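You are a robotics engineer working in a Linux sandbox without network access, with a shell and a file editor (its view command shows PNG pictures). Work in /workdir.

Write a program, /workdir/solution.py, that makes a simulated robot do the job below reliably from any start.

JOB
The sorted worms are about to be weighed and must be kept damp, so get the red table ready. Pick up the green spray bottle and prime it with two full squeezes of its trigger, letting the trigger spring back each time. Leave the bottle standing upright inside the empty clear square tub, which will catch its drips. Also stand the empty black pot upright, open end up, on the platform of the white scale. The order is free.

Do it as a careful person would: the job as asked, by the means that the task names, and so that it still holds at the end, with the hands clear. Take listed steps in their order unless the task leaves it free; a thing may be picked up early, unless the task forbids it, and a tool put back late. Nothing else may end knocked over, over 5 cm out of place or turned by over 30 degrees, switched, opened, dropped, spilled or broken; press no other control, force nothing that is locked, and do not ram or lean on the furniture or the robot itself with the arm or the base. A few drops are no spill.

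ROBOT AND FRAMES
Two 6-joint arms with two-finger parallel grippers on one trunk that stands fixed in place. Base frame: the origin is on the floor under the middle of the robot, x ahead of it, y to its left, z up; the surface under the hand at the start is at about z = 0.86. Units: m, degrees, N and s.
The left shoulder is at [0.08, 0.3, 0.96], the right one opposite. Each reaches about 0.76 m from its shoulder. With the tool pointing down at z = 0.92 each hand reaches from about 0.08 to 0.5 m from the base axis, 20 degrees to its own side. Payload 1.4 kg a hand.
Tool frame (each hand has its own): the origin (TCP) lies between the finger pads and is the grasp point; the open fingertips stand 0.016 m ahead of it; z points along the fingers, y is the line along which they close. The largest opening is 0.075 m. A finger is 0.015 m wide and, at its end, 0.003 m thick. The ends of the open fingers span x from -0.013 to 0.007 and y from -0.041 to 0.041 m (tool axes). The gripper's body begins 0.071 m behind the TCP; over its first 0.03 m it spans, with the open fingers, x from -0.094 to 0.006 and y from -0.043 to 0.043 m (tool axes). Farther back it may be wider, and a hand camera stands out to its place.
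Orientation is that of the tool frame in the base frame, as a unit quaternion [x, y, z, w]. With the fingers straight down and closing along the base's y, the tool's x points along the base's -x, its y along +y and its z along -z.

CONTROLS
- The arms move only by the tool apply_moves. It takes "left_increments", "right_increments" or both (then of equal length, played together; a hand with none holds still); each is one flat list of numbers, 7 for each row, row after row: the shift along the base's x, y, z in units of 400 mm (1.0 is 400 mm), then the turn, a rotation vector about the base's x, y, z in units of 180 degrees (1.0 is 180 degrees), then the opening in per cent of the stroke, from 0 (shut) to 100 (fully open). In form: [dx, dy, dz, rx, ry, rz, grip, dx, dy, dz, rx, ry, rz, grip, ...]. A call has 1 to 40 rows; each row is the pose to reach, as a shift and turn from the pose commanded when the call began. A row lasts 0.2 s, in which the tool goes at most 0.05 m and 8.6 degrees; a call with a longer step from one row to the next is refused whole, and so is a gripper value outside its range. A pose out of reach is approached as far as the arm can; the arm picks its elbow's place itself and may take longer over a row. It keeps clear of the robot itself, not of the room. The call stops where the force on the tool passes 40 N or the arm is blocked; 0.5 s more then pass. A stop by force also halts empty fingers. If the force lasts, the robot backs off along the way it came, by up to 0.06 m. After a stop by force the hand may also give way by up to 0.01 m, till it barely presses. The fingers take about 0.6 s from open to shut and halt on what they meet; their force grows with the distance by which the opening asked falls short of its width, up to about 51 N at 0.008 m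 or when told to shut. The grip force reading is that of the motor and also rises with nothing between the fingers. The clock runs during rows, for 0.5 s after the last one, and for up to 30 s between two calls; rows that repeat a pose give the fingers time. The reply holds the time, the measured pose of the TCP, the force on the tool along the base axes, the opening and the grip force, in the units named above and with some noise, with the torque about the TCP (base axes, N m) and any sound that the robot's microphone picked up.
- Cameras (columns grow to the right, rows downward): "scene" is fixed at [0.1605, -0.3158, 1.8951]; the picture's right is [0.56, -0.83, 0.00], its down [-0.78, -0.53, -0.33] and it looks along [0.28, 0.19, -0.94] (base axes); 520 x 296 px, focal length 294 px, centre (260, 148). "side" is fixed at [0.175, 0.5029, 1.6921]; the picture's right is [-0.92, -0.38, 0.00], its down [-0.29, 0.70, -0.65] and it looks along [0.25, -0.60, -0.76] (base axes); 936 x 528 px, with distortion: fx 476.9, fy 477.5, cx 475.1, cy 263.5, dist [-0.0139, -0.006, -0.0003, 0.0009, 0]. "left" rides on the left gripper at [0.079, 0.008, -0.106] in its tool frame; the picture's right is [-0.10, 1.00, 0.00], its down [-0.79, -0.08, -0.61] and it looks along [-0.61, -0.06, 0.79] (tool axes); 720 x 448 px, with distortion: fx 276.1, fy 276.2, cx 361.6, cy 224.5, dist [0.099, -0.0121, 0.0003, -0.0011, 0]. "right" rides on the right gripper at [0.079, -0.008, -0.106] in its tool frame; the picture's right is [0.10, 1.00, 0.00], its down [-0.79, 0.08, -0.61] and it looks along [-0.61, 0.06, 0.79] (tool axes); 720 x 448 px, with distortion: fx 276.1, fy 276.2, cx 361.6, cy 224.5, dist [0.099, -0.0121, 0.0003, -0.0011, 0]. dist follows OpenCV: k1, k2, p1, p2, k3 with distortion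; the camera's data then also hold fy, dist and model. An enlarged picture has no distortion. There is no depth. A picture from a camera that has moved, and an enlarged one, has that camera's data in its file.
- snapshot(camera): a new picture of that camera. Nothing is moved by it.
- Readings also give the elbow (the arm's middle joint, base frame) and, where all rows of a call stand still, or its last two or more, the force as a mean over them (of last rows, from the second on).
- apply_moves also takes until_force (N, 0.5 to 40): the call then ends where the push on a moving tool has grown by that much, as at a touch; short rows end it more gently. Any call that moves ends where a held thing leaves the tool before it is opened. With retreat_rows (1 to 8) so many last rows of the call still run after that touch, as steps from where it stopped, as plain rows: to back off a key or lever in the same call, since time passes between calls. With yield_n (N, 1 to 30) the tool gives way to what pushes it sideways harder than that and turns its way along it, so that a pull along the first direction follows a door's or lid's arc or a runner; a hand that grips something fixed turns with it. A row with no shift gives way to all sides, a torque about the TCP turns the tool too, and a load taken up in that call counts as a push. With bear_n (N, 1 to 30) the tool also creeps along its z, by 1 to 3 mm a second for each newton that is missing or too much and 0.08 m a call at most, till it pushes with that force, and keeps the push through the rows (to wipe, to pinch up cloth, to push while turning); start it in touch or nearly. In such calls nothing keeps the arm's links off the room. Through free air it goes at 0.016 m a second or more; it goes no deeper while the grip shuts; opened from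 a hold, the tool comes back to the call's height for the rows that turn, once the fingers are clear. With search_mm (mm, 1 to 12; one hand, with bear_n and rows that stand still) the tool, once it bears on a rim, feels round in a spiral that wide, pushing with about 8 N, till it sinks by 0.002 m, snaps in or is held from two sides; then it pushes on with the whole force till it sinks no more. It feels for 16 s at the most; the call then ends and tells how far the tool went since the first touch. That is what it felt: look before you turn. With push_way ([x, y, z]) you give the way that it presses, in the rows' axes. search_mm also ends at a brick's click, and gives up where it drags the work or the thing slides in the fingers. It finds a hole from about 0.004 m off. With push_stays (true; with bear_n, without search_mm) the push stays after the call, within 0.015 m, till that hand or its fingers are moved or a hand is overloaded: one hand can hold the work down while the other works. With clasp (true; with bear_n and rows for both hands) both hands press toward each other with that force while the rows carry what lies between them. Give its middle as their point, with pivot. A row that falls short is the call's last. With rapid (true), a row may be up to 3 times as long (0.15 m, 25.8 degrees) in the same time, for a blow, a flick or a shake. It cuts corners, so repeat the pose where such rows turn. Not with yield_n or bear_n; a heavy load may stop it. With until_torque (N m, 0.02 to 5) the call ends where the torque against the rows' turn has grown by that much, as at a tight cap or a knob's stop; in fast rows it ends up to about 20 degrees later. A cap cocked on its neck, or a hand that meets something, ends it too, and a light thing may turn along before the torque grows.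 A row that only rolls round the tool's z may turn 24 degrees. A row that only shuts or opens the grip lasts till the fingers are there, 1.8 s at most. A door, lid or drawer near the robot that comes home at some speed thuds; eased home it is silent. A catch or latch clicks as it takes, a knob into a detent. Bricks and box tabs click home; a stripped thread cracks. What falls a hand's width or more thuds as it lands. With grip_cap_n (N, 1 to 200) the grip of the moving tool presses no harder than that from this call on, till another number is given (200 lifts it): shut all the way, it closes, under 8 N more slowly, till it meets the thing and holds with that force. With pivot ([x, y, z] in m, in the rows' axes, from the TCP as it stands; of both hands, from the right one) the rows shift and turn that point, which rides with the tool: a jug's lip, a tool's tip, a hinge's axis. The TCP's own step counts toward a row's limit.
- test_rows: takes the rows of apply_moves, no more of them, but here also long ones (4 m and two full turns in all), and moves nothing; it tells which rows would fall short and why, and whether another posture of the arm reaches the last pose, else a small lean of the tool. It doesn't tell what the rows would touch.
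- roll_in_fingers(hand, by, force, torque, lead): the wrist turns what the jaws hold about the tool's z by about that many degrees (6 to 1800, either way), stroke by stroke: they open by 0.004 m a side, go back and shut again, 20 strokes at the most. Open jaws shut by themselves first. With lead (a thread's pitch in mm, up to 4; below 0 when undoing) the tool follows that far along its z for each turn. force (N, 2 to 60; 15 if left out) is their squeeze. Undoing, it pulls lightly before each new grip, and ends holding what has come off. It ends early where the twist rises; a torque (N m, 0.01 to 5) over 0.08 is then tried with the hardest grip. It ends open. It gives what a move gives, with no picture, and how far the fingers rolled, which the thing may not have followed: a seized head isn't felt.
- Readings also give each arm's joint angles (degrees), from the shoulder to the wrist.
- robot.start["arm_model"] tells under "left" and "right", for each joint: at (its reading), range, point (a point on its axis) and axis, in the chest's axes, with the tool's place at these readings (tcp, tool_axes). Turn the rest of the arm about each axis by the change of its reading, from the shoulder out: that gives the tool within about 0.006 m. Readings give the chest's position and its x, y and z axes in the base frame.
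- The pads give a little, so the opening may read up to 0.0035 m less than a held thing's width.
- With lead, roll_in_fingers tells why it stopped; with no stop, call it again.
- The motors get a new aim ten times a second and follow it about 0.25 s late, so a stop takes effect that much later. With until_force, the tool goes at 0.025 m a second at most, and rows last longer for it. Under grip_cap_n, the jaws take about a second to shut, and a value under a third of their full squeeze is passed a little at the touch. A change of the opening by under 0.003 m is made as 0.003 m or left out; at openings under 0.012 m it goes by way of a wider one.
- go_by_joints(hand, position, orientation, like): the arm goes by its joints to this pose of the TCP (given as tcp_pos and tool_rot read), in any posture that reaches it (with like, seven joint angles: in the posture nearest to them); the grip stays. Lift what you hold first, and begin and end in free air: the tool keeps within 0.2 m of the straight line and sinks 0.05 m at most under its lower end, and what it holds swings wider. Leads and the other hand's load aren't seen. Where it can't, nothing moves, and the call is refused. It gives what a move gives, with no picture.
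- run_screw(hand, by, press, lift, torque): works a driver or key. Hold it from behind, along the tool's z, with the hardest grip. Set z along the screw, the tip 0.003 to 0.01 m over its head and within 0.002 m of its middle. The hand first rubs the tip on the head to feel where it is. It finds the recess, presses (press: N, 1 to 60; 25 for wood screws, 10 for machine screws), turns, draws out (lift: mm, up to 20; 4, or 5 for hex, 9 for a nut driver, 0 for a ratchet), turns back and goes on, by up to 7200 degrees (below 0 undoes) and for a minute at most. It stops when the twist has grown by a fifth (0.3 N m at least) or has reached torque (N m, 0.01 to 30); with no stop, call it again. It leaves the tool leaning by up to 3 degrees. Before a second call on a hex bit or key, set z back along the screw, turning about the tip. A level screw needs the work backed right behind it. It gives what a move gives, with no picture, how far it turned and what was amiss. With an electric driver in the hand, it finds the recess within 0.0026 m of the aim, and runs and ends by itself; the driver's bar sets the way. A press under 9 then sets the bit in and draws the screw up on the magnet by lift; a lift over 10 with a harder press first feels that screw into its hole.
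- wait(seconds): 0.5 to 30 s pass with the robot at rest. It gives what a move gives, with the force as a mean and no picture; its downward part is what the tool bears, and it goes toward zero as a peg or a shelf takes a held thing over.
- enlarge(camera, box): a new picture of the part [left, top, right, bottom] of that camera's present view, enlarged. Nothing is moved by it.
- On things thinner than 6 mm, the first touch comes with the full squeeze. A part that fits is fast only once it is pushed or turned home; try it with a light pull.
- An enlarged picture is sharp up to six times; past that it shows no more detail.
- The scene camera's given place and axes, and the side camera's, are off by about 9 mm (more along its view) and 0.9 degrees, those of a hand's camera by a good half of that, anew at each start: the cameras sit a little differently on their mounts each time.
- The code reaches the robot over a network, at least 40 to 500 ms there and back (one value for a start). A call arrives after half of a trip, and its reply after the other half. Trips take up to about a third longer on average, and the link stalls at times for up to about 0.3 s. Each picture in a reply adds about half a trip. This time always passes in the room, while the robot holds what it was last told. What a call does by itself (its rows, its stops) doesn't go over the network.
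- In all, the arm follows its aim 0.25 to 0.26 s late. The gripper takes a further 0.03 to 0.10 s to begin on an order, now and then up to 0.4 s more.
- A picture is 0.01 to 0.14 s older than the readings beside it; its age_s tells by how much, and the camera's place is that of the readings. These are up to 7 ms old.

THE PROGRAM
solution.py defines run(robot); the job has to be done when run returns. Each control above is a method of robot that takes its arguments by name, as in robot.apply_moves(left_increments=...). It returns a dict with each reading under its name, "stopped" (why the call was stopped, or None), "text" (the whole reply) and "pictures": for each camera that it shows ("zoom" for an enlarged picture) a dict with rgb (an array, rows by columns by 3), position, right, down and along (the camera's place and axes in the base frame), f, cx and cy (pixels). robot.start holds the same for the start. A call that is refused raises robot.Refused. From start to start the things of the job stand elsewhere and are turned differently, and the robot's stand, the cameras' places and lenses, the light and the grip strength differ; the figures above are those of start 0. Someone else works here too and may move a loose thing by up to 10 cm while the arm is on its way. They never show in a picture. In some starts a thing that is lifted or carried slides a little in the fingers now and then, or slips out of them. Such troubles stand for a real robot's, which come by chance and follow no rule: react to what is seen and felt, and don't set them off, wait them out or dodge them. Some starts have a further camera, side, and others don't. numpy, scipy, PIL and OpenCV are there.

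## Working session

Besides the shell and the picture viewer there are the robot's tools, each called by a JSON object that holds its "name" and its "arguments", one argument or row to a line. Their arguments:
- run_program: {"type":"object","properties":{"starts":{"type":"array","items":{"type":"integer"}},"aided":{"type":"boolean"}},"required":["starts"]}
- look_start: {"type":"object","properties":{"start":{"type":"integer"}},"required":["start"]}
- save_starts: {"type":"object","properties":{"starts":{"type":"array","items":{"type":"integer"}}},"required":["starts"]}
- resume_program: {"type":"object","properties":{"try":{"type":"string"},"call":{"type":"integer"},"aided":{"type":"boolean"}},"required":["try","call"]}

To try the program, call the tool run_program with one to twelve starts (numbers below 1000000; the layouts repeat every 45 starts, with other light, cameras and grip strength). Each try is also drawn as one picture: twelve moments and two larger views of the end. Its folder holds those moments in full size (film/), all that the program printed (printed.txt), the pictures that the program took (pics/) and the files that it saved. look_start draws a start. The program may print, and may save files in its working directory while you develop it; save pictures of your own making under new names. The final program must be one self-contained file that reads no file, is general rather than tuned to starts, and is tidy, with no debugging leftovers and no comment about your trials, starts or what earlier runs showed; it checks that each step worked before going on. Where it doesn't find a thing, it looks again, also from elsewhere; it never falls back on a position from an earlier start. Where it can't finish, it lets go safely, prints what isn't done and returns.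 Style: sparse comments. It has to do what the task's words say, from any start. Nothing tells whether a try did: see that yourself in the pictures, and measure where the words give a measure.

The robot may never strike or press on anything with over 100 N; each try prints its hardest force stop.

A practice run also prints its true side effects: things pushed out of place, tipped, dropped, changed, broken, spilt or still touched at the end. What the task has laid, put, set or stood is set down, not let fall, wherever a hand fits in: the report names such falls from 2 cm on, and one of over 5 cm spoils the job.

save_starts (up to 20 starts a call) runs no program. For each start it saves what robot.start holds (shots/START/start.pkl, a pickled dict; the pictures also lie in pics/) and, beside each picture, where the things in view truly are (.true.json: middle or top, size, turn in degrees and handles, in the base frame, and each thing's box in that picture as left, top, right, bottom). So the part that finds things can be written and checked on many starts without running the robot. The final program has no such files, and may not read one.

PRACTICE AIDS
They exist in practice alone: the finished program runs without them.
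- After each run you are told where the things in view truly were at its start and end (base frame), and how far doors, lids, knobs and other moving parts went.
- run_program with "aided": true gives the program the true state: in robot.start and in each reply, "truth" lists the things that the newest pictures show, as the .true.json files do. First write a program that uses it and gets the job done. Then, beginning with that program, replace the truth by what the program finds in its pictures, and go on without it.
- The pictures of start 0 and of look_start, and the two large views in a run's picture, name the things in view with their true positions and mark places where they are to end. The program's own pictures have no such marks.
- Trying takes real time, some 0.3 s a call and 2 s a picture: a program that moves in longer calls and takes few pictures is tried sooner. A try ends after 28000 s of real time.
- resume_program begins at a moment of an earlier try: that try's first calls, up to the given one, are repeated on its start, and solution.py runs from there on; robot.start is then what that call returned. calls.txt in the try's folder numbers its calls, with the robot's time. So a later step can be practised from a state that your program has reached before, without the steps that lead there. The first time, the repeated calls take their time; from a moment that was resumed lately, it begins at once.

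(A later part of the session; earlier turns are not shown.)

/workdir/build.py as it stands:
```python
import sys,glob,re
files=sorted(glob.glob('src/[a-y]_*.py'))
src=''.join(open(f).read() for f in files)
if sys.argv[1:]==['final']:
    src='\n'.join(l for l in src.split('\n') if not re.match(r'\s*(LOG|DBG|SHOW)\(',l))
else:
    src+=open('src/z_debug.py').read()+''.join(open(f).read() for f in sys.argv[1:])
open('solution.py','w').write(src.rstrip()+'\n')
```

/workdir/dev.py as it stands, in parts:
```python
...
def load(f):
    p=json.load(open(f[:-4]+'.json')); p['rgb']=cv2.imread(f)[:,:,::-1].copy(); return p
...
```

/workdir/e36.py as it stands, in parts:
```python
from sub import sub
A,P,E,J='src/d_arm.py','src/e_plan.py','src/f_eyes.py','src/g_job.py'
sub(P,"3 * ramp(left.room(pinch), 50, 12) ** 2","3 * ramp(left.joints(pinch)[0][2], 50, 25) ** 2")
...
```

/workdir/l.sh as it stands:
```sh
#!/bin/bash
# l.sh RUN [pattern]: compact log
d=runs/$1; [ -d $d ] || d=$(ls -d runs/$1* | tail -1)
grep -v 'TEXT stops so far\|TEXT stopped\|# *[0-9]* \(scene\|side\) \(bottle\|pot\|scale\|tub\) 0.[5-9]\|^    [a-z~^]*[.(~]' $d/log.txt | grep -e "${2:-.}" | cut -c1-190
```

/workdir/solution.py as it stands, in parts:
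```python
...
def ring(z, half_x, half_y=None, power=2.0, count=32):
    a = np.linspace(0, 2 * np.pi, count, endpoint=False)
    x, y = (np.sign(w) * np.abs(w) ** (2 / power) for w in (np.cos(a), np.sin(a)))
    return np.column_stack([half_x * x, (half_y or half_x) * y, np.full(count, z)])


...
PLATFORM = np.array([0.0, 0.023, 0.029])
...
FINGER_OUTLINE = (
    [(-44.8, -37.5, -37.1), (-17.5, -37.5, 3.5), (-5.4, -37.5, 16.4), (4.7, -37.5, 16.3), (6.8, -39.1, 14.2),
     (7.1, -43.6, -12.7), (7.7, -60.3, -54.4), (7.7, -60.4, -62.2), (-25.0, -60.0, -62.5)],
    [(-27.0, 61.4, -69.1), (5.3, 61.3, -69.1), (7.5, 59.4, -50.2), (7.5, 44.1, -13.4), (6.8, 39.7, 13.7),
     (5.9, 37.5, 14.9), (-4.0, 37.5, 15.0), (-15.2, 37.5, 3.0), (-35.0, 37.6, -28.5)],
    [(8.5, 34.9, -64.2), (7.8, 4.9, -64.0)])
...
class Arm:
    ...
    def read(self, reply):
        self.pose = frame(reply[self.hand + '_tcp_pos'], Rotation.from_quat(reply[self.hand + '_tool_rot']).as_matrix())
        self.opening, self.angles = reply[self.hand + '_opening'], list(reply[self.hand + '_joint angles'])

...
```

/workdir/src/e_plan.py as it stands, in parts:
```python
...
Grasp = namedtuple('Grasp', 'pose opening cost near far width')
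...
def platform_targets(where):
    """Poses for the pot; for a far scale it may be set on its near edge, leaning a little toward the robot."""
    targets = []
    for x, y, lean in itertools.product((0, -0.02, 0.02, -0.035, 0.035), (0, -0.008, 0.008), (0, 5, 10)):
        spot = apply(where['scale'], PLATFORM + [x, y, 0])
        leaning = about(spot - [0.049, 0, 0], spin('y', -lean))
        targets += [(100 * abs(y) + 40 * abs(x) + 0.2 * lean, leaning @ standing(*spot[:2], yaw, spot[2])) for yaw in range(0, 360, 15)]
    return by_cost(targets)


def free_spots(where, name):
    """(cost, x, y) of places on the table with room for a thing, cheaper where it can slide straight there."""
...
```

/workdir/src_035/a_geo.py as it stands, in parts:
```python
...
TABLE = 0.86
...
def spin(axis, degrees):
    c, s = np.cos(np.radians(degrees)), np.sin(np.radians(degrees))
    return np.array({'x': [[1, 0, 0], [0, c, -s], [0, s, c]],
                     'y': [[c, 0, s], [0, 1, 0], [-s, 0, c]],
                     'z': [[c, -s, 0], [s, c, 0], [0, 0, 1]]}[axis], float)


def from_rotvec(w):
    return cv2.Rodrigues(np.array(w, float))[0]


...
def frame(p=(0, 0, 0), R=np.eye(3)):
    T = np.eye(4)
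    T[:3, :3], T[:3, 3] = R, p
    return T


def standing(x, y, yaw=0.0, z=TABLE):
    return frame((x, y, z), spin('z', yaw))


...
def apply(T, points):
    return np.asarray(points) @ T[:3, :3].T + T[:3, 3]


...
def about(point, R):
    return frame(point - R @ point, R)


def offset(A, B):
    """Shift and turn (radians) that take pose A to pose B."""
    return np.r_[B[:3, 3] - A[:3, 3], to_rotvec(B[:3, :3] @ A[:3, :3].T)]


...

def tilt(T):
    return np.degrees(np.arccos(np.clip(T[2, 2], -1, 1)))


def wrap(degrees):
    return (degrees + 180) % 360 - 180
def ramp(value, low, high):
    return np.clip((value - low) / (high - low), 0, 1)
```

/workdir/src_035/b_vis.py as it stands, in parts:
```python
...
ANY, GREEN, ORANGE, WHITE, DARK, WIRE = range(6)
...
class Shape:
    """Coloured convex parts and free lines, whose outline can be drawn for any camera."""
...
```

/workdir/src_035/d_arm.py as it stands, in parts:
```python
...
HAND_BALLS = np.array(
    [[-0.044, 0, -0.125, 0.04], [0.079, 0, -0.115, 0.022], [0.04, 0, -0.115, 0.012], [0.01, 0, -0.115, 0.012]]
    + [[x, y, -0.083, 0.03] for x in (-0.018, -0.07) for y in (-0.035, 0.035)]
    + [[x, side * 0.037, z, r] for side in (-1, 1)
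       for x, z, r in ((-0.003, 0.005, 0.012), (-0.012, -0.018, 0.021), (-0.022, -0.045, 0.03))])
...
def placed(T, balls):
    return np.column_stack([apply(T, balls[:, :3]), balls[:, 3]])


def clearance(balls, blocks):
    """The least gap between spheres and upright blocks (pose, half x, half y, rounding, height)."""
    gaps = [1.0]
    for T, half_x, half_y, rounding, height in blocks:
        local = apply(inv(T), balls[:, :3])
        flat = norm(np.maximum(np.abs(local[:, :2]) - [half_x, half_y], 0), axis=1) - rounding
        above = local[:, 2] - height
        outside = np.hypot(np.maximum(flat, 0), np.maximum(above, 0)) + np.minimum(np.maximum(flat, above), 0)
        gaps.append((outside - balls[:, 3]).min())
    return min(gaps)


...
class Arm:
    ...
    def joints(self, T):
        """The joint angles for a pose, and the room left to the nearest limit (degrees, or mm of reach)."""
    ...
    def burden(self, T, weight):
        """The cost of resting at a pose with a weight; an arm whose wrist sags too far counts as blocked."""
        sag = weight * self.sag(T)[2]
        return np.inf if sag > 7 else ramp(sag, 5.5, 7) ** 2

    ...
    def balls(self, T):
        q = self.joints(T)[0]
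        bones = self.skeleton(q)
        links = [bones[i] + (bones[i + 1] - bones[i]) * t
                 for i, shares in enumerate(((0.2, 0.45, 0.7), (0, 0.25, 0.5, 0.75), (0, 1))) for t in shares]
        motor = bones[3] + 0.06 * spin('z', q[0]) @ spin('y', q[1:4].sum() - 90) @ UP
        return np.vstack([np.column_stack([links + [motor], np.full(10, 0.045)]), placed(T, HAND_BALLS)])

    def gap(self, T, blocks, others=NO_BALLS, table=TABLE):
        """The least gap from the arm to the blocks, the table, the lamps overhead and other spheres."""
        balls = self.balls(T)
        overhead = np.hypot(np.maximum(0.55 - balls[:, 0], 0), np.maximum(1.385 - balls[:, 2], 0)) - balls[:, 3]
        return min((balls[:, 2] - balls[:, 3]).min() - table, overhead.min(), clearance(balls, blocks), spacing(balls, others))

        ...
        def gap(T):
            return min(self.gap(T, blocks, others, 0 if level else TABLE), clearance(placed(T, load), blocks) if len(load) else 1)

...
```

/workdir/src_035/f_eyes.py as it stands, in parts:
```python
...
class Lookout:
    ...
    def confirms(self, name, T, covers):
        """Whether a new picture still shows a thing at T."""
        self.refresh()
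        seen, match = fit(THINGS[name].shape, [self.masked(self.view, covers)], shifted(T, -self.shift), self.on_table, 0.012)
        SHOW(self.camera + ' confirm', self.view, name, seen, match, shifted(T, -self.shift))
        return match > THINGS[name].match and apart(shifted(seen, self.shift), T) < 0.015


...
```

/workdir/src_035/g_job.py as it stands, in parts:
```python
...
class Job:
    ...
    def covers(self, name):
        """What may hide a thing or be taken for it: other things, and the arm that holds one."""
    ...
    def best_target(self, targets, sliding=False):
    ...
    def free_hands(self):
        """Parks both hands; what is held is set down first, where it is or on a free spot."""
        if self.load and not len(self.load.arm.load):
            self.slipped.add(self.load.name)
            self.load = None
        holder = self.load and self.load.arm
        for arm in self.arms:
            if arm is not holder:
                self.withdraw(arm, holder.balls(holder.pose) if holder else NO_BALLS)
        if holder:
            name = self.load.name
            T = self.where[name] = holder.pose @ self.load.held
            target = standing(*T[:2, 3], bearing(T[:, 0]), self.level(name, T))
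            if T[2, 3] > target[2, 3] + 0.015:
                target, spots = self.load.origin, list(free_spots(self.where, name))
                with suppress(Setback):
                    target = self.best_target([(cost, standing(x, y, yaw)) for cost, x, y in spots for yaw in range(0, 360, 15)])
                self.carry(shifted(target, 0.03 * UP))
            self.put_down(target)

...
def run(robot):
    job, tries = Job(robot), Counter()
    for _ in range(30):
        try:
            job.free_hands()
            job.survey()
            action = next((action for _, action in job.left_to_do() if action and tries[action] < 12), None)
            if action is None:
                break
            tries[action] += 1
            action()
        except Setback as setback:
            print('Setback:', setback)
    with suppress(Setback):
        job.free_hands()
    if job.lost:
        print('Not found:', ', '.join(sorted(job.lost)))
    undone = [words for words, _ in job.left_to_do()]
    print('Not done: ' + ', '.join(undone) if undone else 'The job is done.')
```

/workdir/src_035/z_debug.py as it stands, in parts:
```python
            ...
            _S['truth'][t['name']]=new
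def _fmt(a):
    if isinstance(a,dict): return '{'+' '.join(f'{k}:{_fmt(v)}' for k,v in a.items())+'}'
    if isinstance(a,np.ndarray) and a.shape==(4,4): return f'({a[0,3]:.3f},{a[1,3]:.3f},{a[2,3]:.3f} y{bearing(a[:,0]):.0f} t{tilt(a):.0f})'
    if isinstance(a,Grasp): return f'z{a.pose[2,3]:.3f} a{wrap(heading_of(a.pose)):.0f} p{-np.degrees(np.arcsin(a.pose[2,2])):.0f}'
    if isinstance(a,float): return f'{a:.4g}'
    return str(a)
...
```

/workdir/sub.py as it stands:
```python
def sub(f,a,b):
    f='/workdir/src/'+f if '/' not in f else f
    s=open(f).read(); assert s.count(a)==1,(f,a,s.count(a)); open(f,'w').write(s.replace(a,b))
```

{"name": "run_program", "arguments": {
  "starts": [0,1,2,3,4,6],
  "aided": true
}}

```text
start 0: the program ran to its end; ended at 326 s after 197 calls; force stops 0; side effects: none; picture: runs/036_start0/film.png
truly, at the start (base frame, m): water mister middle [0.727, -0.163, 0.972], turned -95.0 degrees; water mister trigger middle [0.73, -0.132, 1.04], turned to -0.0 degrees (shut 0.0, open 20.0); weigh tub top [0.421, -0.44, 0.864], turned -55.0 degrees; black pot middle [0.512, 0.267, 0.936], turned -154.0 degrees; scale platform top [0.487, 0.019, 0.889], turned -61.0 degrees; clear weighing tub middle [0.421, -0.44, 0.899], turned -55.0 degrees; tare key middle [0.446, -0.097, 0.882], slid to -0.0 (shut 0.0, open 0.002); scale power key middle [0.367, 0.044, 0.882], slid to -0.0 (shut 0.0, open 0.002); scale middle [0.466, 0.007, 0.875], turned -61.0 degrees
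truly, at the end (base frame, m): water mister middle [0.434, -0.402, 0.976], turned -161.0 degrees; water mister trigger middle [0.463, -0.392, 1.044], turned to -0.0 degrees (shut 0.0, open 20.0); weigh tub top [0.421, -0.44, 0.864], turned -55.0 degrees; black pot middle [0.491, 0.017, 0.966], turned 163.0 degrees; clear weighing tub middle [0.421, -0.44, 0.899], turned -55.0 degrees
truly, parts that move: water mister trigger turns from 0 (shut) to 20 (open) degrees: -0 at the start, -0 to 20 on the way, -0 at the end; tare key slides from 0 (shut) to 2 (open) mm: -0 at the start, -0 to -0 on the way, -0 at the end; scale power key slides from 0 (shut) to 2 (open) mm: -0 at the start, -0 to -0 on the way, -0 at the end; small lamp turns from -30 (shut) to 30 (open) degrees: 0 at the start, 0 to 0 on the way, 0 at the end; small lamp knob turns from 0 (shut) to 90 (open) degrees: 90 at the start, 90 to 90 on the way, 90 at the end
The job is done.

start 1: the program ran to its end; ended at 416 s after 235 calls; force stops 0; side effects: none; picture: runs/036_start1/film.png
truly, at the start (base frame, m): water mister middle [0.824, -0.174, 0.972], turned -100.0 degrees; water mister trigger middle [0.83, -0.143, 1.04], turned to -0.0 degrees (shut 0.0, open 20.0); weigh tub top [0.535, -0.436, 0.864], turned 11.0 degrees; black pot middle [0.481, 0.341, 0.936], turned -45.0 degrees; scale platform top [0.713, 0.089, 0.889], turned 105.0 degrees; clear weighing tub middle [0.535, -0.436, 0.899], turned 11.0 degrees
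truly, at the end (base frame, m): water mister middle [0.542, -0.422, 0.976], turned -149.0 degrees; water mister trigger middle [0.568, -0.406, 1.044], turned to -0.0 degrees (shut 0.0, open 20.0); weigh tub top [0.535, -0.436, 0.864], turned 11.0 degrees; black pot middle [0.723, 0.083, 0.966], turned -93.0 degrees; scale platform top [0.713, 0.089, 0.889], turned 104.0 degrees
truly, parts that move: water mister trigger turns from 0 (shut) to 20 (open) degrees: -0 at the start, -0 to 20 on the way, -0 at the end; scale power key slides from 0 (shut) to 2 (open) mm: -0 at the start, -0 to -0 on the way, -0 at the end; tare key slides from 0 (shut) to 2 (open) mm: -0 at the start, -0 to -0 on the way, -0 at the end; small lamp turns from -30 (shut) to 30 (open) degrees: 0 at the start, 0 to 0 on the way, 0 at the end
The job is done.

start 2: the program ran to its end; ended at 376 s after 220 calls; force stops 0; side effects: none; picture: runs/036_start2/film.png
truly, at the start (base frame, m): water mister middle [0.821, -0.161, 0.972], turned -67.0 degrees; water mister trigger middle [0.809, -0.133, 1.04], turned to -0.0 degrees (shut 0.0, open 20.0); weigh tub top [0.522, -0.243, 0.864], turned 109.0 degrees; black pot middle [0.439, 0.328, 0.936], turned -95.0 degrees; scale platform top [0.587, 0.07, 0.889], turned 22.0 degrees; scale middle [0.596, 0.047, 0.875], turned 22.0 degrees; clear weighing tub middle [0.522, -0.243, 0.899], turned 109.0 degrees; scale power key middle [0.547, -0.047, 0.882], slid to -0.0 (shut 0.0, open 0.002); tare key middle [0.697, 0.015, 0.882], slid to -0.0 (shut 0.0, open 0.002)
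truly, at the end (base frame, m): water mister middle [0.551, -0.245, 0.976], turned -142.0 degrees; water mister trigger middle [0.575, -0.226, 1.044], turned to -0.0 degrees (shut 0.0, open 20.0); weigh tub top [0.523, -0.243, 0.864], turned 109.0 degrees; black pot middle [0.588, 0.067, 0.966], turned -124.0 degrees; scale platform top [0.587, 0.07, 0.889], turned 22.0 degrees
truly, parts that move: water mister trigger turns from 0 (shut) to 20 (open) degrees: -0 at the start, -0 to 20 on the way, -0 at the end; scale power key slides from 0 (shut) to 2 (open) mm: -0 at the start, -0 to -0 on the way, -0 at the end; tare key slides from 0 (shut) to 2 (open) mm: -0 at the start, -0 to -0 on the way, -0 at the end; small lamp turns from -30 (shut) to 30 (open) degrees: 0 at the start, 0 to 0 on the way, 0 at the end; small lamp knob turns from 0 (shut) to 90 (open) degrees: 90 at the start, 90 to 90 on the way, 90 at the end
The job is done.

start 3: the program ran to its end; ended at 443 s after 268 calls; force stops 0; side effects: none; picture: runs/036_start3/film.png
truly, at the start (base frame, m): water mister middle [0.744, -0.107, 0.972], turned 8.0 degrees; water mister trigger middle [0.713, -0.111, 1.04], turned to -0.0 degrees (shut 0.0, open 20.0); weigh tub top [0.462, -0.33, 0.864], turned -96.0 degrees; black pot middle [0.383, 0.167, 0.936], turned 9.0 degrees; scale platform top [0.652, 0.076, 0.889], turned 98.0 degrees; clear weighing tub middle [0.462, -0.33, 0.899], turned -96.0 degrees
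truly, at the end (base frame, m): water mister middle [0.479, -0.342, 0.976], turned -131.0 degrees; water mister trigger middle [0.499, -0.319, 1.044], turned to -0.0 degrees (shut 0.0, open 20.0); weigh tub top [0.463, -0.329, 0.864], turned -95.0 degrees; black pot middle [0.652, 0.08, 0.966], turned -40.0 degrees; scale platform top [0.652, 0.076, 0.889], turned 98.0 degrees
truly, parts that move: water mister trigger turns from 0 (shut) to 20 (open) degrees: -0 at the start, -0 to 20 on the way, -0 at the end; scale power key slides from 0 (shut) to 2 (open) mm: -0 at the start, -0 to -0 on the way, -0 at the end; small lamp turns from -30 (shut) to 30 (open) degrees: 0 at the start, 0 to 0 on the way, 0 at the end; tare key slides from 0 (shut) to 2 (open) mm: -0 at the start, -0 to -0 on the way, -0 at the end; small lamp knob turns from 0 (shut) to 90 (open) degrees: 90 at the start, 90 to 90 on the way, 90 at the end
The job is done.

start 4: the program ran to its end; ended at 835 s after 467 calls; force stops 0; side effects: none; picture: runs/036_start4/film.png
truly, at the start (base frame, m): water mister middle [0.624, -0.137, 0.972], turned 107.0 degrees; water mister trigger middle [0.633, -0.167, 1.04], turned to -0.0 degrees (shut 0.0, open 20.0); weigh tub top [0.571, -0.307, 0.864], turned 86.0 degrees; black pot middle [0.458, 0.278, 0.936], turned -85.0 degrees; scale platform top [0.698, 0.123, 0.889], turned -1.0 degrees; clear weighing tub middle [0.571, -0.307, 0.899], turned 86.0 degrees; scale power key middle [0.615, 0.033, 0.882], slid to -0.0 (shut 0.0, open 0.002); scale middle [0.698, 0.1, 0.875], turned -1.0 degrees
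truly, at the end (base frame, m): water mister middle [0.576, -0.299, 0.976], turned -138.0 degrees; water mister trigger middle [0.599, -0.279, 1.044], turned to -0.0 degrees (shut 0.0, open 20.0); weigh tub top [0.572, -0.306, 0.864], turned 86.0 degrees; black pot middle [0.701, 0.119, 0.966], turned -122.0 degrees
truly, parts that move: water mister trigger turns from 0 (shut) to 20 (open) degrees: -0 at the start, -0 to 20 on the way, -0 at the end; scale power key slides from 0 (shut) to 2 (open) mm: -0 at the start, -0 to -0 on the way, -0 at the end; tare key slides from 0 (shut) to 2 (open) mm: -0 at the start, -0 to -0 on the way, -0 at the end; small lamp turns from -30 (shut) to 30 (open) degrees: 0 at the start, 0 to 0 on the way, 0 at the end; small lamp knob turns from 0 (shut) to 90 (open) degrees: 90 at the start, 90 to 90 on the way, 90 at the end; big lamp turns from -30 (shut) to 30 (open) degrees: -0 at the start, -0 to -0 on the way, -0 at the end; big lamp knob turns from 0 (shut) to 90 (open) degrees: 90 at the start, 90 to 90 on the way, 90 at the end
The job is done.

start 6: the program ran to its end; ended at 525 s after 270 calls; force stops 0; side effects: none; picture: runs/036_start6/film.png
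truly, at the start (base frame, m): water mister middle [0.653, -0.07, 0.972], turned -39.0 degrees; water mister trigger middle [0.63, -0.05, 1.04], turned to -0.0 degrees (shut 0.0, open 20.0); weigh tub top [0.512, -0.291, 0.864], turned 109.0 degrees; black pot middle [0.443, 0.186, 0.936], turned 96.0 degrees; scale platform top [0.778, 0.149, 0.889], turned -99.0 degrees; clear weighing tub middle [0.512, -0.291, 0.899], turned 109.0 degrees; scale power key middle [0.699, 0.243, 0.882], slid to -0.0 (shut 0.0, open 0.002); tare key middle [0.674, 0.083, 0.882], slid to -0.0 (shut 0.0, open 0.002)
truly, at the end (base frame, m): water mister middle [0.511, -0.282, 0.976], turned -138.0 degrees; water mister trigger middle [0.534, -0.262, 1.044], turned to -0.0 degrees (shut 0.0, open 20.0); black pot middle [0.775, 0.136, 0.966], turned 52.0 degrees; scale platform top [0.778, 0.149, 0.889], turned -99.0 degrees
truly, parts that move: water mister trigger turns from 0 (shut) to 20 (open) degrees: -0 at the start, -0 to 20 on the way, -0 at the end; scale power key slides from 0 (shut) to 2 (open) mm: -0 at the start, -0 to -0 on the way, -0 at the end; tare key slides from 0 (shut) to 2 (open) mm: -0 at the start, -0 to -0 on the way, -0 at the end; small lamp turns from -30 (shut) to 30 (open) degrees: 0 at the start, 0 to 0 on the way, 0 at the end; small lamp knob turns from 0 (shut) to 90 (open) degrees: 90 at the start, 90 to 90 on the way, 90 at the end
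The job is done.
```

```bash
cd /workdir && for r in runs/036_*; do echo "== $r $(grep -m1 BLIND $r/log.txt)"; ./l.sh $(basename $r) 'Setback\|take\|STOP\|resume\|OUT OF' | cut -c1-140; done
```

```text
== runs/036_start0 BLIND tub
54s take bottle right z0.143 a-30 p-0
136s take bottle right z0.205 a0 p15
262s take pot left z0.148 a0 p45
== runs/036_start1 BLIND pot
66s take bottle right z0.142 a-70 p-9
162s take bottle right z0.205 a0 p15
324s take pot left z0.144 a0 p22
== runs/036_start2 BLIND pot
71s take bottle right z0.142 a-110 p-9
179s take bottle right z0.205 a0 p6
300s take pot left z0.146 a0 p32
== runs/036_start3 BLIND bottle
53s take bottle right z0.205 a-180 p5
133s take bottle right z0.143 a100 p-0
210s take bottle right z0.205 a0 p25
354s take pot left z0.146 a0 p32
== runs/036_start4 BLIND bottle
61s take bottle right z0.143 a70 p-0
146s take bottle right z0.205 a0 p15
Setback: the right camera does not see the bottle where it was
322s take pot left z0.144 a0 p22
Setback: the right camera does not see the bottle where it was
Setback: the right camera does not see the bottle where it was
Setback: the right camera does not see the bottle where it was
Setback: the right camera does not see the bottle where it was
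Setback: the right camera does not see the bottle where it was
Setback: the right camera does not see the bottle where it was
652s take bottle right z0.205 a0 p15
748s take bottle right z0.205 a0 p15
== runs/036_start6 BLIND bottle
87s take bottle left z0.205 a-180 p5
Setback: the left camera does not see the bottle where it was
259s take bottle right z0.205 a0 p15
414s take pot left z0.146 a0 p16
```

```bash
cd /workdir && ./l.sh 036_start4 | grep -v BLIND | sed -n '/^146s take/,/^322s take/p' | cut -c1-170 | head -60
```

```text
146s take bottle right z0.205 a0 p15
   #33 track bottle 0.59 (0.484,-0.111,0.856 y-3 t4) d[-3.1 -3.1  4.5]
   #34 track bottle 0.49 (0.479,-0.108,0.856 y-3 t3) d[-4.6  3.2 -0. ]
157s grasp error [-1.8  0.6  1.3] [0.8 0.1 0.3]
160s shut 0.0238
   #35 track bottle 0.48 (0.486,-0.106,0.855 y-3 t3) d[ 5.6  0.6 -0.7]
160s load 0.0238 [-1.9 -1.  -0.5] [ 0.4 -2.1 -0.5]
   #36 scene align bottle 0.54 (0.491,-0.081,0.854 y-2 t1) d[-13.8  -1.2  -5.4]
160s align scene bottle 0.5357 [ -6.4 -15.8   0. ]
   #39 side align bottle 0.53 (0.465,-0.096,0.863 y-2 t0) d[-3.9 -2.2  3.1]
160s align side bottle 0.5265 [22.  -1.1  0. ]
160s observe {pot:(0.470,0.273,0.859 y-4 t0) scale:(0.707,0.096,0.860 y-1 t0) tub:(0.584,-0.308,0.859 y-3 t0) bottle:(0.489,-0.096,0.860 y-3 t2)} {scale:2 tub:2}
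    truth water [0.485, -0.092, 0.974] -111.0 5 [0.857, 1.09]
   #42 track bottle 0.56 (0.498,-0.105,0.857 y69 t4) d[ 0.6 -2.9 -0.5]
175s load 0.0238 [-1.  -0.  -0.7] [-0.5 -0.3  0.1]
    truth water [0.489, -0.093, 1.009] -111.0 5 [0.892, 1.125]
   #43 track bottle 0.53 (0.502,-0.105,0.892 y69 t4) d[-0.6 -0.4 -0.2]
179s load 0.0238 [-0.1 -0.2 -0.2] [-0.   0.2 -0.3]
    truth water [0.486, -0.091, 1.01] -110.0 4 [0.894, 1.125]
   #44 track bottle 0.58 (0.482,-0.114,0.913 y71 t7) d[ -8.8 -18.3  15.8]
    truth water [0.487, -0.091, 1.01] -110.0 4 [0.894, 1.125]
   #45 track bottle 0.55 (0.484,-0.116,0.913 y71 t8) d[ 2.5 -1.7 -0.2]
   #46 track bottle 0.41 (0.485,-0.116,0.912 y70 t8) d[ 0.3  0.5 -0.8]
195s grasp error [-0.1 -1.8 -1.5] [ 0.3 -0.2 -1.7]
  TEXT heard: click
198s squeezed 0.0496 True
    truth water [0.488, -0.092, 1.011] -111.0 4 [0.895, 1.126]
   #47 track bottle 0.41 (0.487,-0.115,0.913 y70 t7) d[2.  0.8 0.9]
202s grasp error [0.3 1.  1.1] [ 0.5 -0.5 -0. ]
  TEXT heard: click
204s squeezed 0.048 True
207s let go [ 1.5  0.2 -0.5]
216s parked left [ 0.8 -4.9 -3.5]
    truth water [0.489, -0.092, 1.011] -111.0 4 [0.896, 1.126]
   #48 track bottle 0.53 (0.503,-0.101,0.895 y69 t4) d[0.9 0.9 0.3]
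216s load 0.0238 [ 0.1 -0.   0.3] [ 0.2 -0.2  0.2]
   #49 scene align bottle 0.58 (0.504,-0.094,0.890 y69 t4) d[-3.6 -7.8 -8.6]
216s align scene bottle 0.58 [-16.9  -2.8   0. ]
   #51 side align bottle 0.16 (0.482,-0.109,0.901 y68 t4) d[-3.5 -8.2  2.9]
216s observe {pot:(0.464,0.279,0.859 y-4 t0) scale:(0.702,0.102,0.860 y-1 t0) tub:(0.579,-0.301,0.859 y-3 t0) bottle:(0.494,-0.095,0.899 y69 t1)} {tub:2}
    truth water [0.581, -0.303, 1.086] -132.0 5 [0.97, 1.202]
   #53 track bottle 0.48 (0.589,-0.316,0.968 y49 t4) d[-0.3 -0.7 -0.2]
227s load 0.0238 [-0.1  0.3 -0.2] [-0.2  0.   0.2]
   #54 scene confirm tub 0.73 (0.587,-0.291,0.858 y-5 t0) d[-8.8  7.2 -1. ]
241s lower -6 [-1.4  0.8 -0.6] [ 0.3 -0.9  0.6]
243s lower -14 [-2.3 -0.5 -0.9] [ 1.  -1.3  0.8]
244s lower -22 [-2.5  0.7 -1.5] [ 1.2 -1.9  1.1]
248s let go [-0.5 -1.3  0.7]
256s parked right [ 0.9 -0.6 -3.5]
256s observe {pot:(0.464,0.279,0.859 y-4 t0) scale:(0.702,0.102,0.860 y-1 t0) tub:(0.579,-0.300,0.859 y-3 t0) bottle:(0.579,-0.301,0.864 y50 t0)} {bottle:0 pot:2 scale:2 
   #61 left bottle 0.25 (0.848,-0.523,0.853 y117 t4) d[-6.3 -1.  -6.7]
   #62 left bottle 0.22 (0.795,-0.467,0.857 y129 t1) d[-11.4  16.9  -2.2]
267s observe {pot:(0.464,0.279,0.859 y-4 t0) scale:(0.702,0.102,0.860 y-1 t0) tub:(0.579,-0.300,0.859 y-3 t0) bottle:(0.579,-0.301,0.864 y50 t0)} {bottle:0}
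   #63 left bottle 0.39 (0.644,-0.359,0.865 y43 t2) d[-10.2   9.4   4.3]
   #64 left bottle 0.35 (0.653,-0.375,0.862 y45 t2) d[-26.1  34.7   4.1]
   #65 left bottle 0.23 (0.738,-0.518,0.850 y-48 t3) d[ 14.4 -11.7  -8.9]
273s observe {pot:(0.464,0.279,0.859 y-4 t0) scale:(0.702,0.102,0.860 y-1 t0) tub:(0.579,-0.300,0.859 y-3 t0) bottle:(0.652,-0.373,0.861 y43 t0)} {bottle:1}
282s parked left [ 0.9 -0.3 -1.3]
    truth water [0.585, -0.303, 0.976] -129.0 0 [0.864, 1.089]
   #66 track bottle 0.15 (0.670,-0.427,0.865 y35 t1) d[ 18.2 -53.8   4. ]
```

```bash
cd /workdir && python3 build.py final && python3 - <<'EOF'
import ast,re,collections
src=open('solution.py').read(); tree=ast.parse(src)
names=collections.Counter(n.id for n in ast.walk(tree) if isinstance(n,ast.Name) and isinstance(n.ctx,ast.Load))
attrs=collections.Counter(n.attr for n in ast.walk(tree) if isinstance(n,ast.Attribute) and isinstance(n.ctx,ast.Load))
for n in ast.walk(tree):
    if isinstance(n,(ast.FunctionDef,ast.ClassDef)) and not names[n.name] and not attrs[n.name] and not n.name.startswith('__'): print('unused def',n.name)
    if isinstance(n,ast.Attribute) and isinstance(n.ctx,ast.Store) and not attrs[n.attr]: print('unused attr',n.attr)
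    if isinstance(n,(ast.Import,ast.ImportFrom)):
        for a in n.names:
            if not names[a.asname or a.name]: print('unused import',a.name)
for n in tree.body:
    if isinstance(n,ast.Assign):
        for t in ast.walk(n):
            if isinstance(t,ast.Name) and isinstance(t.ctx,ast.Store) and not names[t.id]: print('unused global',t.id)
for f in ast.walk(tree):
    if isinstance(f,ast.FunctionDef):
        st={n.id for n in ast.walk(f) if isinstance(n,ast.Name) and isinstance(n.ctx,ast.Store)}|{a.arg for a in f.args.args}
        ld={n.id for n in ast.walk(f) if isinstance(n,ast.Name) and isinstance(n.ctx,ast.Load)}
        u=st-ld-{'_','self'}
        if u: print(f.name,u)
print(len(src.split('\n')),max(map(len,src.split('\n'))), sum(len(l)>130 for l in src.split('\n')))
EOF
grep -n "truth\|LOG\|DBG\|SHOW\|open(" solution.py
```

```text
unused def tilt
unused def run
1387 143 10
```

```bash
cd /workdir && awk 'length>128{print FILENAME": "FNR": "$0}' src/[a-y]_*.py | grep -v "DBG(\|SHOW("
```

```text
src/b_vis.py: 18:             maps = cv2.initUndistortRectifyMap(lens, np.array(picture['dist'], float), None, ideal, rgb.shape[1::-1], cv2.CV_32FC2)
src/d_arm.py: 177:             change, bend = offset(start, end), 0 if len(self.load) else abs(self.joints(end)[0] - self.joints(start)[0])[:4].max()
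src/d_arm.py: 256:             poses.append(frame(self.base + spin('z', swing) @ [radius, 0, height], spin('z', heading) @ from_rotvec(change * t) @ rest))
src/d_arm.py: 286:             return min(self.gap(T, blocks, others, 0 if level else TABLE), clearance(placed(T, load), blocks) if len(load) else 1)
src/d_arm.py: 322:                 leaning = (frame(spot, from_rotvec(-lean * across / norm(across)) @ self.goal[:3, :3]) for lean in np.arange(0, 1.4, 0.05))
src/d_arm.py: 355:         fingers = Shape(lines=[(apply(inv(self.mount), np.array(line) * [1, self.side, 1] / 1000), ANY) for line in FINGER_OUTLINE])
src/e_plan.py: 12:                  np.array([[*p, 0.02] for z, r in ((0.018, 0.033), (0.08, 0.038), (0.14, 0.046)) for p in ring(z, r, count=8)])),
src/e_plan.py: 50:             yield Grasp(frame(R=spin('z', angle)) @ tip @ frame((-0.006, 0, -0.016)), 0.05, cost, (0.018, 0.046), (0.08, 0.07), (0.0015, 0.02))
src/e_plan.py: 99:     best = min([(limit, None)] + [(cost + arm.burden(T @ tool, thing.weight) + 5 * sliding, T) for cost, T in options], key=first)
src/e_plan.py: 131:         targets += [(100 * abs(y) + 40 * abs(x) + 0.2 * lean, leaning @ standing(*spot[:2], yaw, spot[2])) for yaw in range(0, 360, 15)]
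src/e_plan.py: 139:     for spot in [(x, y) for x in np.arange(0.48, 0.76, 0.03) for y in np.arange(-0.42 if x < 0.64 else -0.33, 0.4, 0.03)] + [here]:
src/e_plan.py: 154:         rest = np.where(ready < 2, ready + (offs / 60) ** 2 + 3 * ramp(y, -0.24, -0.42), 14 + abs(offs) / 20 + 20 * max(norm(out) - 0.62, 0))
src/g_job.py: 53:             covers += [(bones[:2], 0.04), (bones[1:3], 0.04), (np.vstack([bones[2:], apply(arm.pose, HAND_BALLS[:, :3])]), 0.025)]
src/g_job.py: 95:         for ease, closer, higher, dip in itertools.product((0, 0.25, 0.5, 1), (-0.03, 0, 0.03, 0.06), (0, 0.04, 0.08), (0, 12, 24, 36)):
src/g_job.py: 214:             if name == 'bottle' and any(lookout.confirms(support, self.where[support], self.covers(support)) for lookout in self.lookouts):
src/g_job.py: 270:                     target = self.best_target([(cost, standing(x, y, yaw)) for cost, x, y in spots for yaw in range(0, 360, 15)])
src/g_job.py: 337:         on_scale = pot and (abs(apply(inv(self.where['scale']), self.where['pot'][:3, 3]) - PLATFORM)[:2] < [0.052, 0.022]).all()
```

```bash
cd /workdir && cat > e37.py <<'EOF'
from sub import sub
G,V,A,P,E,J='a_geo.py','b_vis.py','d_arm.py','e_plan.py','f_eyes.py','g_job.py'
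sub(G,"""def tilt(T):
    return np.degrees(np.arccos(np.clip(T[2, 2], -1, 1)))


""","")
sub('z_debug.py',"def _fmt(a):","def tilt(T): return np.degrees(np.arccos(np.clip(T[2, 2], -1, 1)))\ndef _fmt(a):")
sub(V,"""            maps = cv2.initUndistortRectifyMap(lens, np.array(picture['dist'], float), None, ideal, rgb.shape[1::-1], cv2.CV_32FC2)
""","""            distortion = np.array(picture['dist'], float)
            maps = cv2.initUndistortRectifyMap(lens, distortion, None, ideal, rgb.shape[1::-1], cv2.CV_32FC2)
""")
sub(A,"""            change, bend = offset(start, end), 0 if len(self.load) else abs(self.joints(end)[0] - self.joints(start)[0])[:4].max()
""","""            change = offset(start, end)
            bend = 0 if len(self.load) else abs(self.joints(end)[0] - self.joints(start)[0])[:4].max()
""")
sub(A,"""            poses.append(frame(self.base + spin('z', swing) @ [radius, 0, height], spin('z', heading) @ from_rotvec(change * t) @ rest))
""","""            spot = self.base + spin('z', swing) @ [radius, 0, height]
            poses.append(frame(spot, spin('z', heading) @ from_rotvec(change * t) @ rest))
""")
sub(A,"""            return min(self.gap(T, blocks, others, 0 if level else TABLE), clearance(placed(T, load), blocks) if len(load) else 1)
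""","""            return min(self.gap(T, blocks, others, 0 if level else TABLE), clearance(placed(T, load), blocks))
""")
sub(A,"""        gaps.append((outside - balls[:, 3]).min())
""","""        gaps.append((outside - balls[:, 3]).min(initial=1.0))
""")
sub(A,"""                leaning = (frame(spot, from_rotvec(-lean * across / norm(across)) @ self.goal[:3, :3]) for lean in np.arange(0, 1.4, 0.05))
""","""                leaning = (frame(spot, from_rotvec(-lean * across / norm(across)) @ self.goal[:3, :3])
                           for lean in np.arange(0, 1.4, 0.05))
""")
sub(A,"""        fingers = Shape(lines=[(apply(inv(self.mount), np.array(line) * [1, self.side, 1] / 1000), ANY) for line in FINGER_OUTLINE])
""","""        outline = [np.array(line) * [1, self.side, 1] / 1000 for line in FINGER_OUTLINE]
        fingers = Shape(lines=[(apply(inv(self.mount), line), ANY) for line in outline])
""")
sub(P,"""                 np.array([[*p, 0.02] for z, r in ((0.018, 0.033), (0.08, 0.038), (0.14, 0.046)) for p in ring(z, r, count=8)])),
""","""                 np.array([[*point, 0.02] for z, r in ((0.018, 0.033), (0.08, 0.038), (0.14, 0.046))
                           for point in ring(z, r, count=8)])),
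""")
sub(P,"""            yield Grasp(frame(R=spin('z', angle)) @ tip @ frame((-0.006, 0, -0.016)), 0.05, cost, (0.018, 0.046), (0.08, 0.07), (0.0015, 0.02))
""","""            pose = frame(R=spin('z', angle)) @ tip @ frame((-0.006, 0, -0.016))
            yield Grasp(pose, 0.05, cost, (0.018, 0.046), (0.08, 0.07), (0.0015, 0.02))
""")
sub(P,"""    best = min([(limit, None)] + [(cost + arm.burden(T @ tool, thing.weight) + 5 * sliding, T) for cost, T in options], key=first)
""","""    lifts = [(cost + arm.burden(T @ tool, thing.weight) + 5 * sliding, T) for cost, T in options]
    best = min([(limit, None)] + lifts, key=first)
""")
sub(P,"""        leaning = about(spot - [0.049, 0, 0], spin('y', -lean))
        targets += [(100 * abs(y) + 40 * abs(x) + 0.2 * lean, leaning @ standing(*spot[:2], yaw, spot[2])) for yaw in range(0, 360, 15)]
""","""        cost, leaning = 100 * abs(y) + 40 * abs(x) + 0.2 * lean, about(spot - [0.049, 0, 0], spin('y', -lean))
        targets += [(cost, leaning @ standing(*spot[:2], yaw, spot[2])) for yaw in range(0, 360, 15)]
""")
sub(P,"""    for spot in [(x, y) for x in np.arange(0.48, 0.76, 0.03) for y in np.arange(-0.42 if x < 0.64 else -0.33, 0.4, 0.03)] + [here]:
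""","""    spots = [(x, y) for x in np.arange(0.48, 0.76, 0.03) for y in np.arange(-0.42 if x < 0.64 else -0.33, 0.4, 0.03)]
    for spot in spots + [here]:
""")
sub(P,"""        rest = np.where(ready < 2, ready + (offs / 60) ** 2 + 3 * ramp(y, -0.24, -0.42), 14 + abs(offs) / 20 + 20 * max(norm(out) - 0.62, 0))
""","""        rest = np.where(ready < 2, ready + (offs / 60) ** 2 + 3 * ramp(y, -0.24, -0.42),
                        14 + abs(offs) / 20 + 20 * max(norm(out) - 0.62, 0))
""")
sub(J,"""            covers += [(bones[:2], 0.04), (bones[1:3], 0.04), (np.vstack([bones[2:], apply(arm.pose, HAND_BALLS[:, :3])]), 0.025)]
""","""            hand = np.vstack([bones[2:], apply(arm.pose, HAND_BALLS[:, :3])])
            covers += [(bones[:2], 0.04), (bones[1:3], 0.04), (hand, 0.025)]
""")
sub(J,"""        for ease, closer, higher, dip in itertools.product((0, 0.25, 0.5, 1), (-0.03, 0, 0.03, 0.06), (0, 0.04, 0.08), (0, 12, 24, 36)):
""","""        changes = itertools.product((0, 0.25, 0.5, 1), (-0.03, 0, 0.03, 0.06), (0, 0.04, 0.08), (0, 12, 24, 36))
        for ease, closer, higher, dip in changes:
""")
sub(J,"""            if name == 'bottle' and any(lookout.confirms(support, self.where[support], self.covers(support)) for lookout in self.lookouts):
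""","""            if name == 'bottle' and any(lookout.confirms(support, self.where[support], self.covers(support))
                                        for lookout in self.lookouts):
""")
sub(J,"""                target, spots = self.load.origin, list(free_spots(self.where, name))
                with suppress(Setback):
                    target = self.best_target([(cost, standing(x, y, yaw)) for cost, x, y in spots for yaw in range(0, 360, 15)])
""","""                target = self.load.origin
                with suppress(Setback):
                    target = self.best_target([(cost, standing(x, y, yaw)) for cost, x, y in free_spots(self.where, name)
                                               for yaw in range(0, 360, 15)])
""")
sub(J,"""        on_scale = pot and (abs(apply(inv(self.where['scale']), self.where['pot'][:3, 3]) - PLATFORM)[:2] < [0.052, 0.022]).all()
""","""        off_centre = pot and abs(apply(inv(self.where['scale']), self.where['pot'][:3, 3]) - PLATFORM)
        on_scale = pot and off_centre[0] < 0.052 and off_centre[1] < 0.022
""")
sub(J,"""        except Setback as setback:
            print('Setback:', setback)
""","""        except (Setback, robot.Refused) as setback:
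            print('Setback:', setback)
""")
EOF
python3 e37.py && grep -n "tilt" dev.py p2.py p3.py | head; python3 build.py final && python3 -c "import solution" && awk 'length>128' solution.py | wc -l
```

```text
0
```

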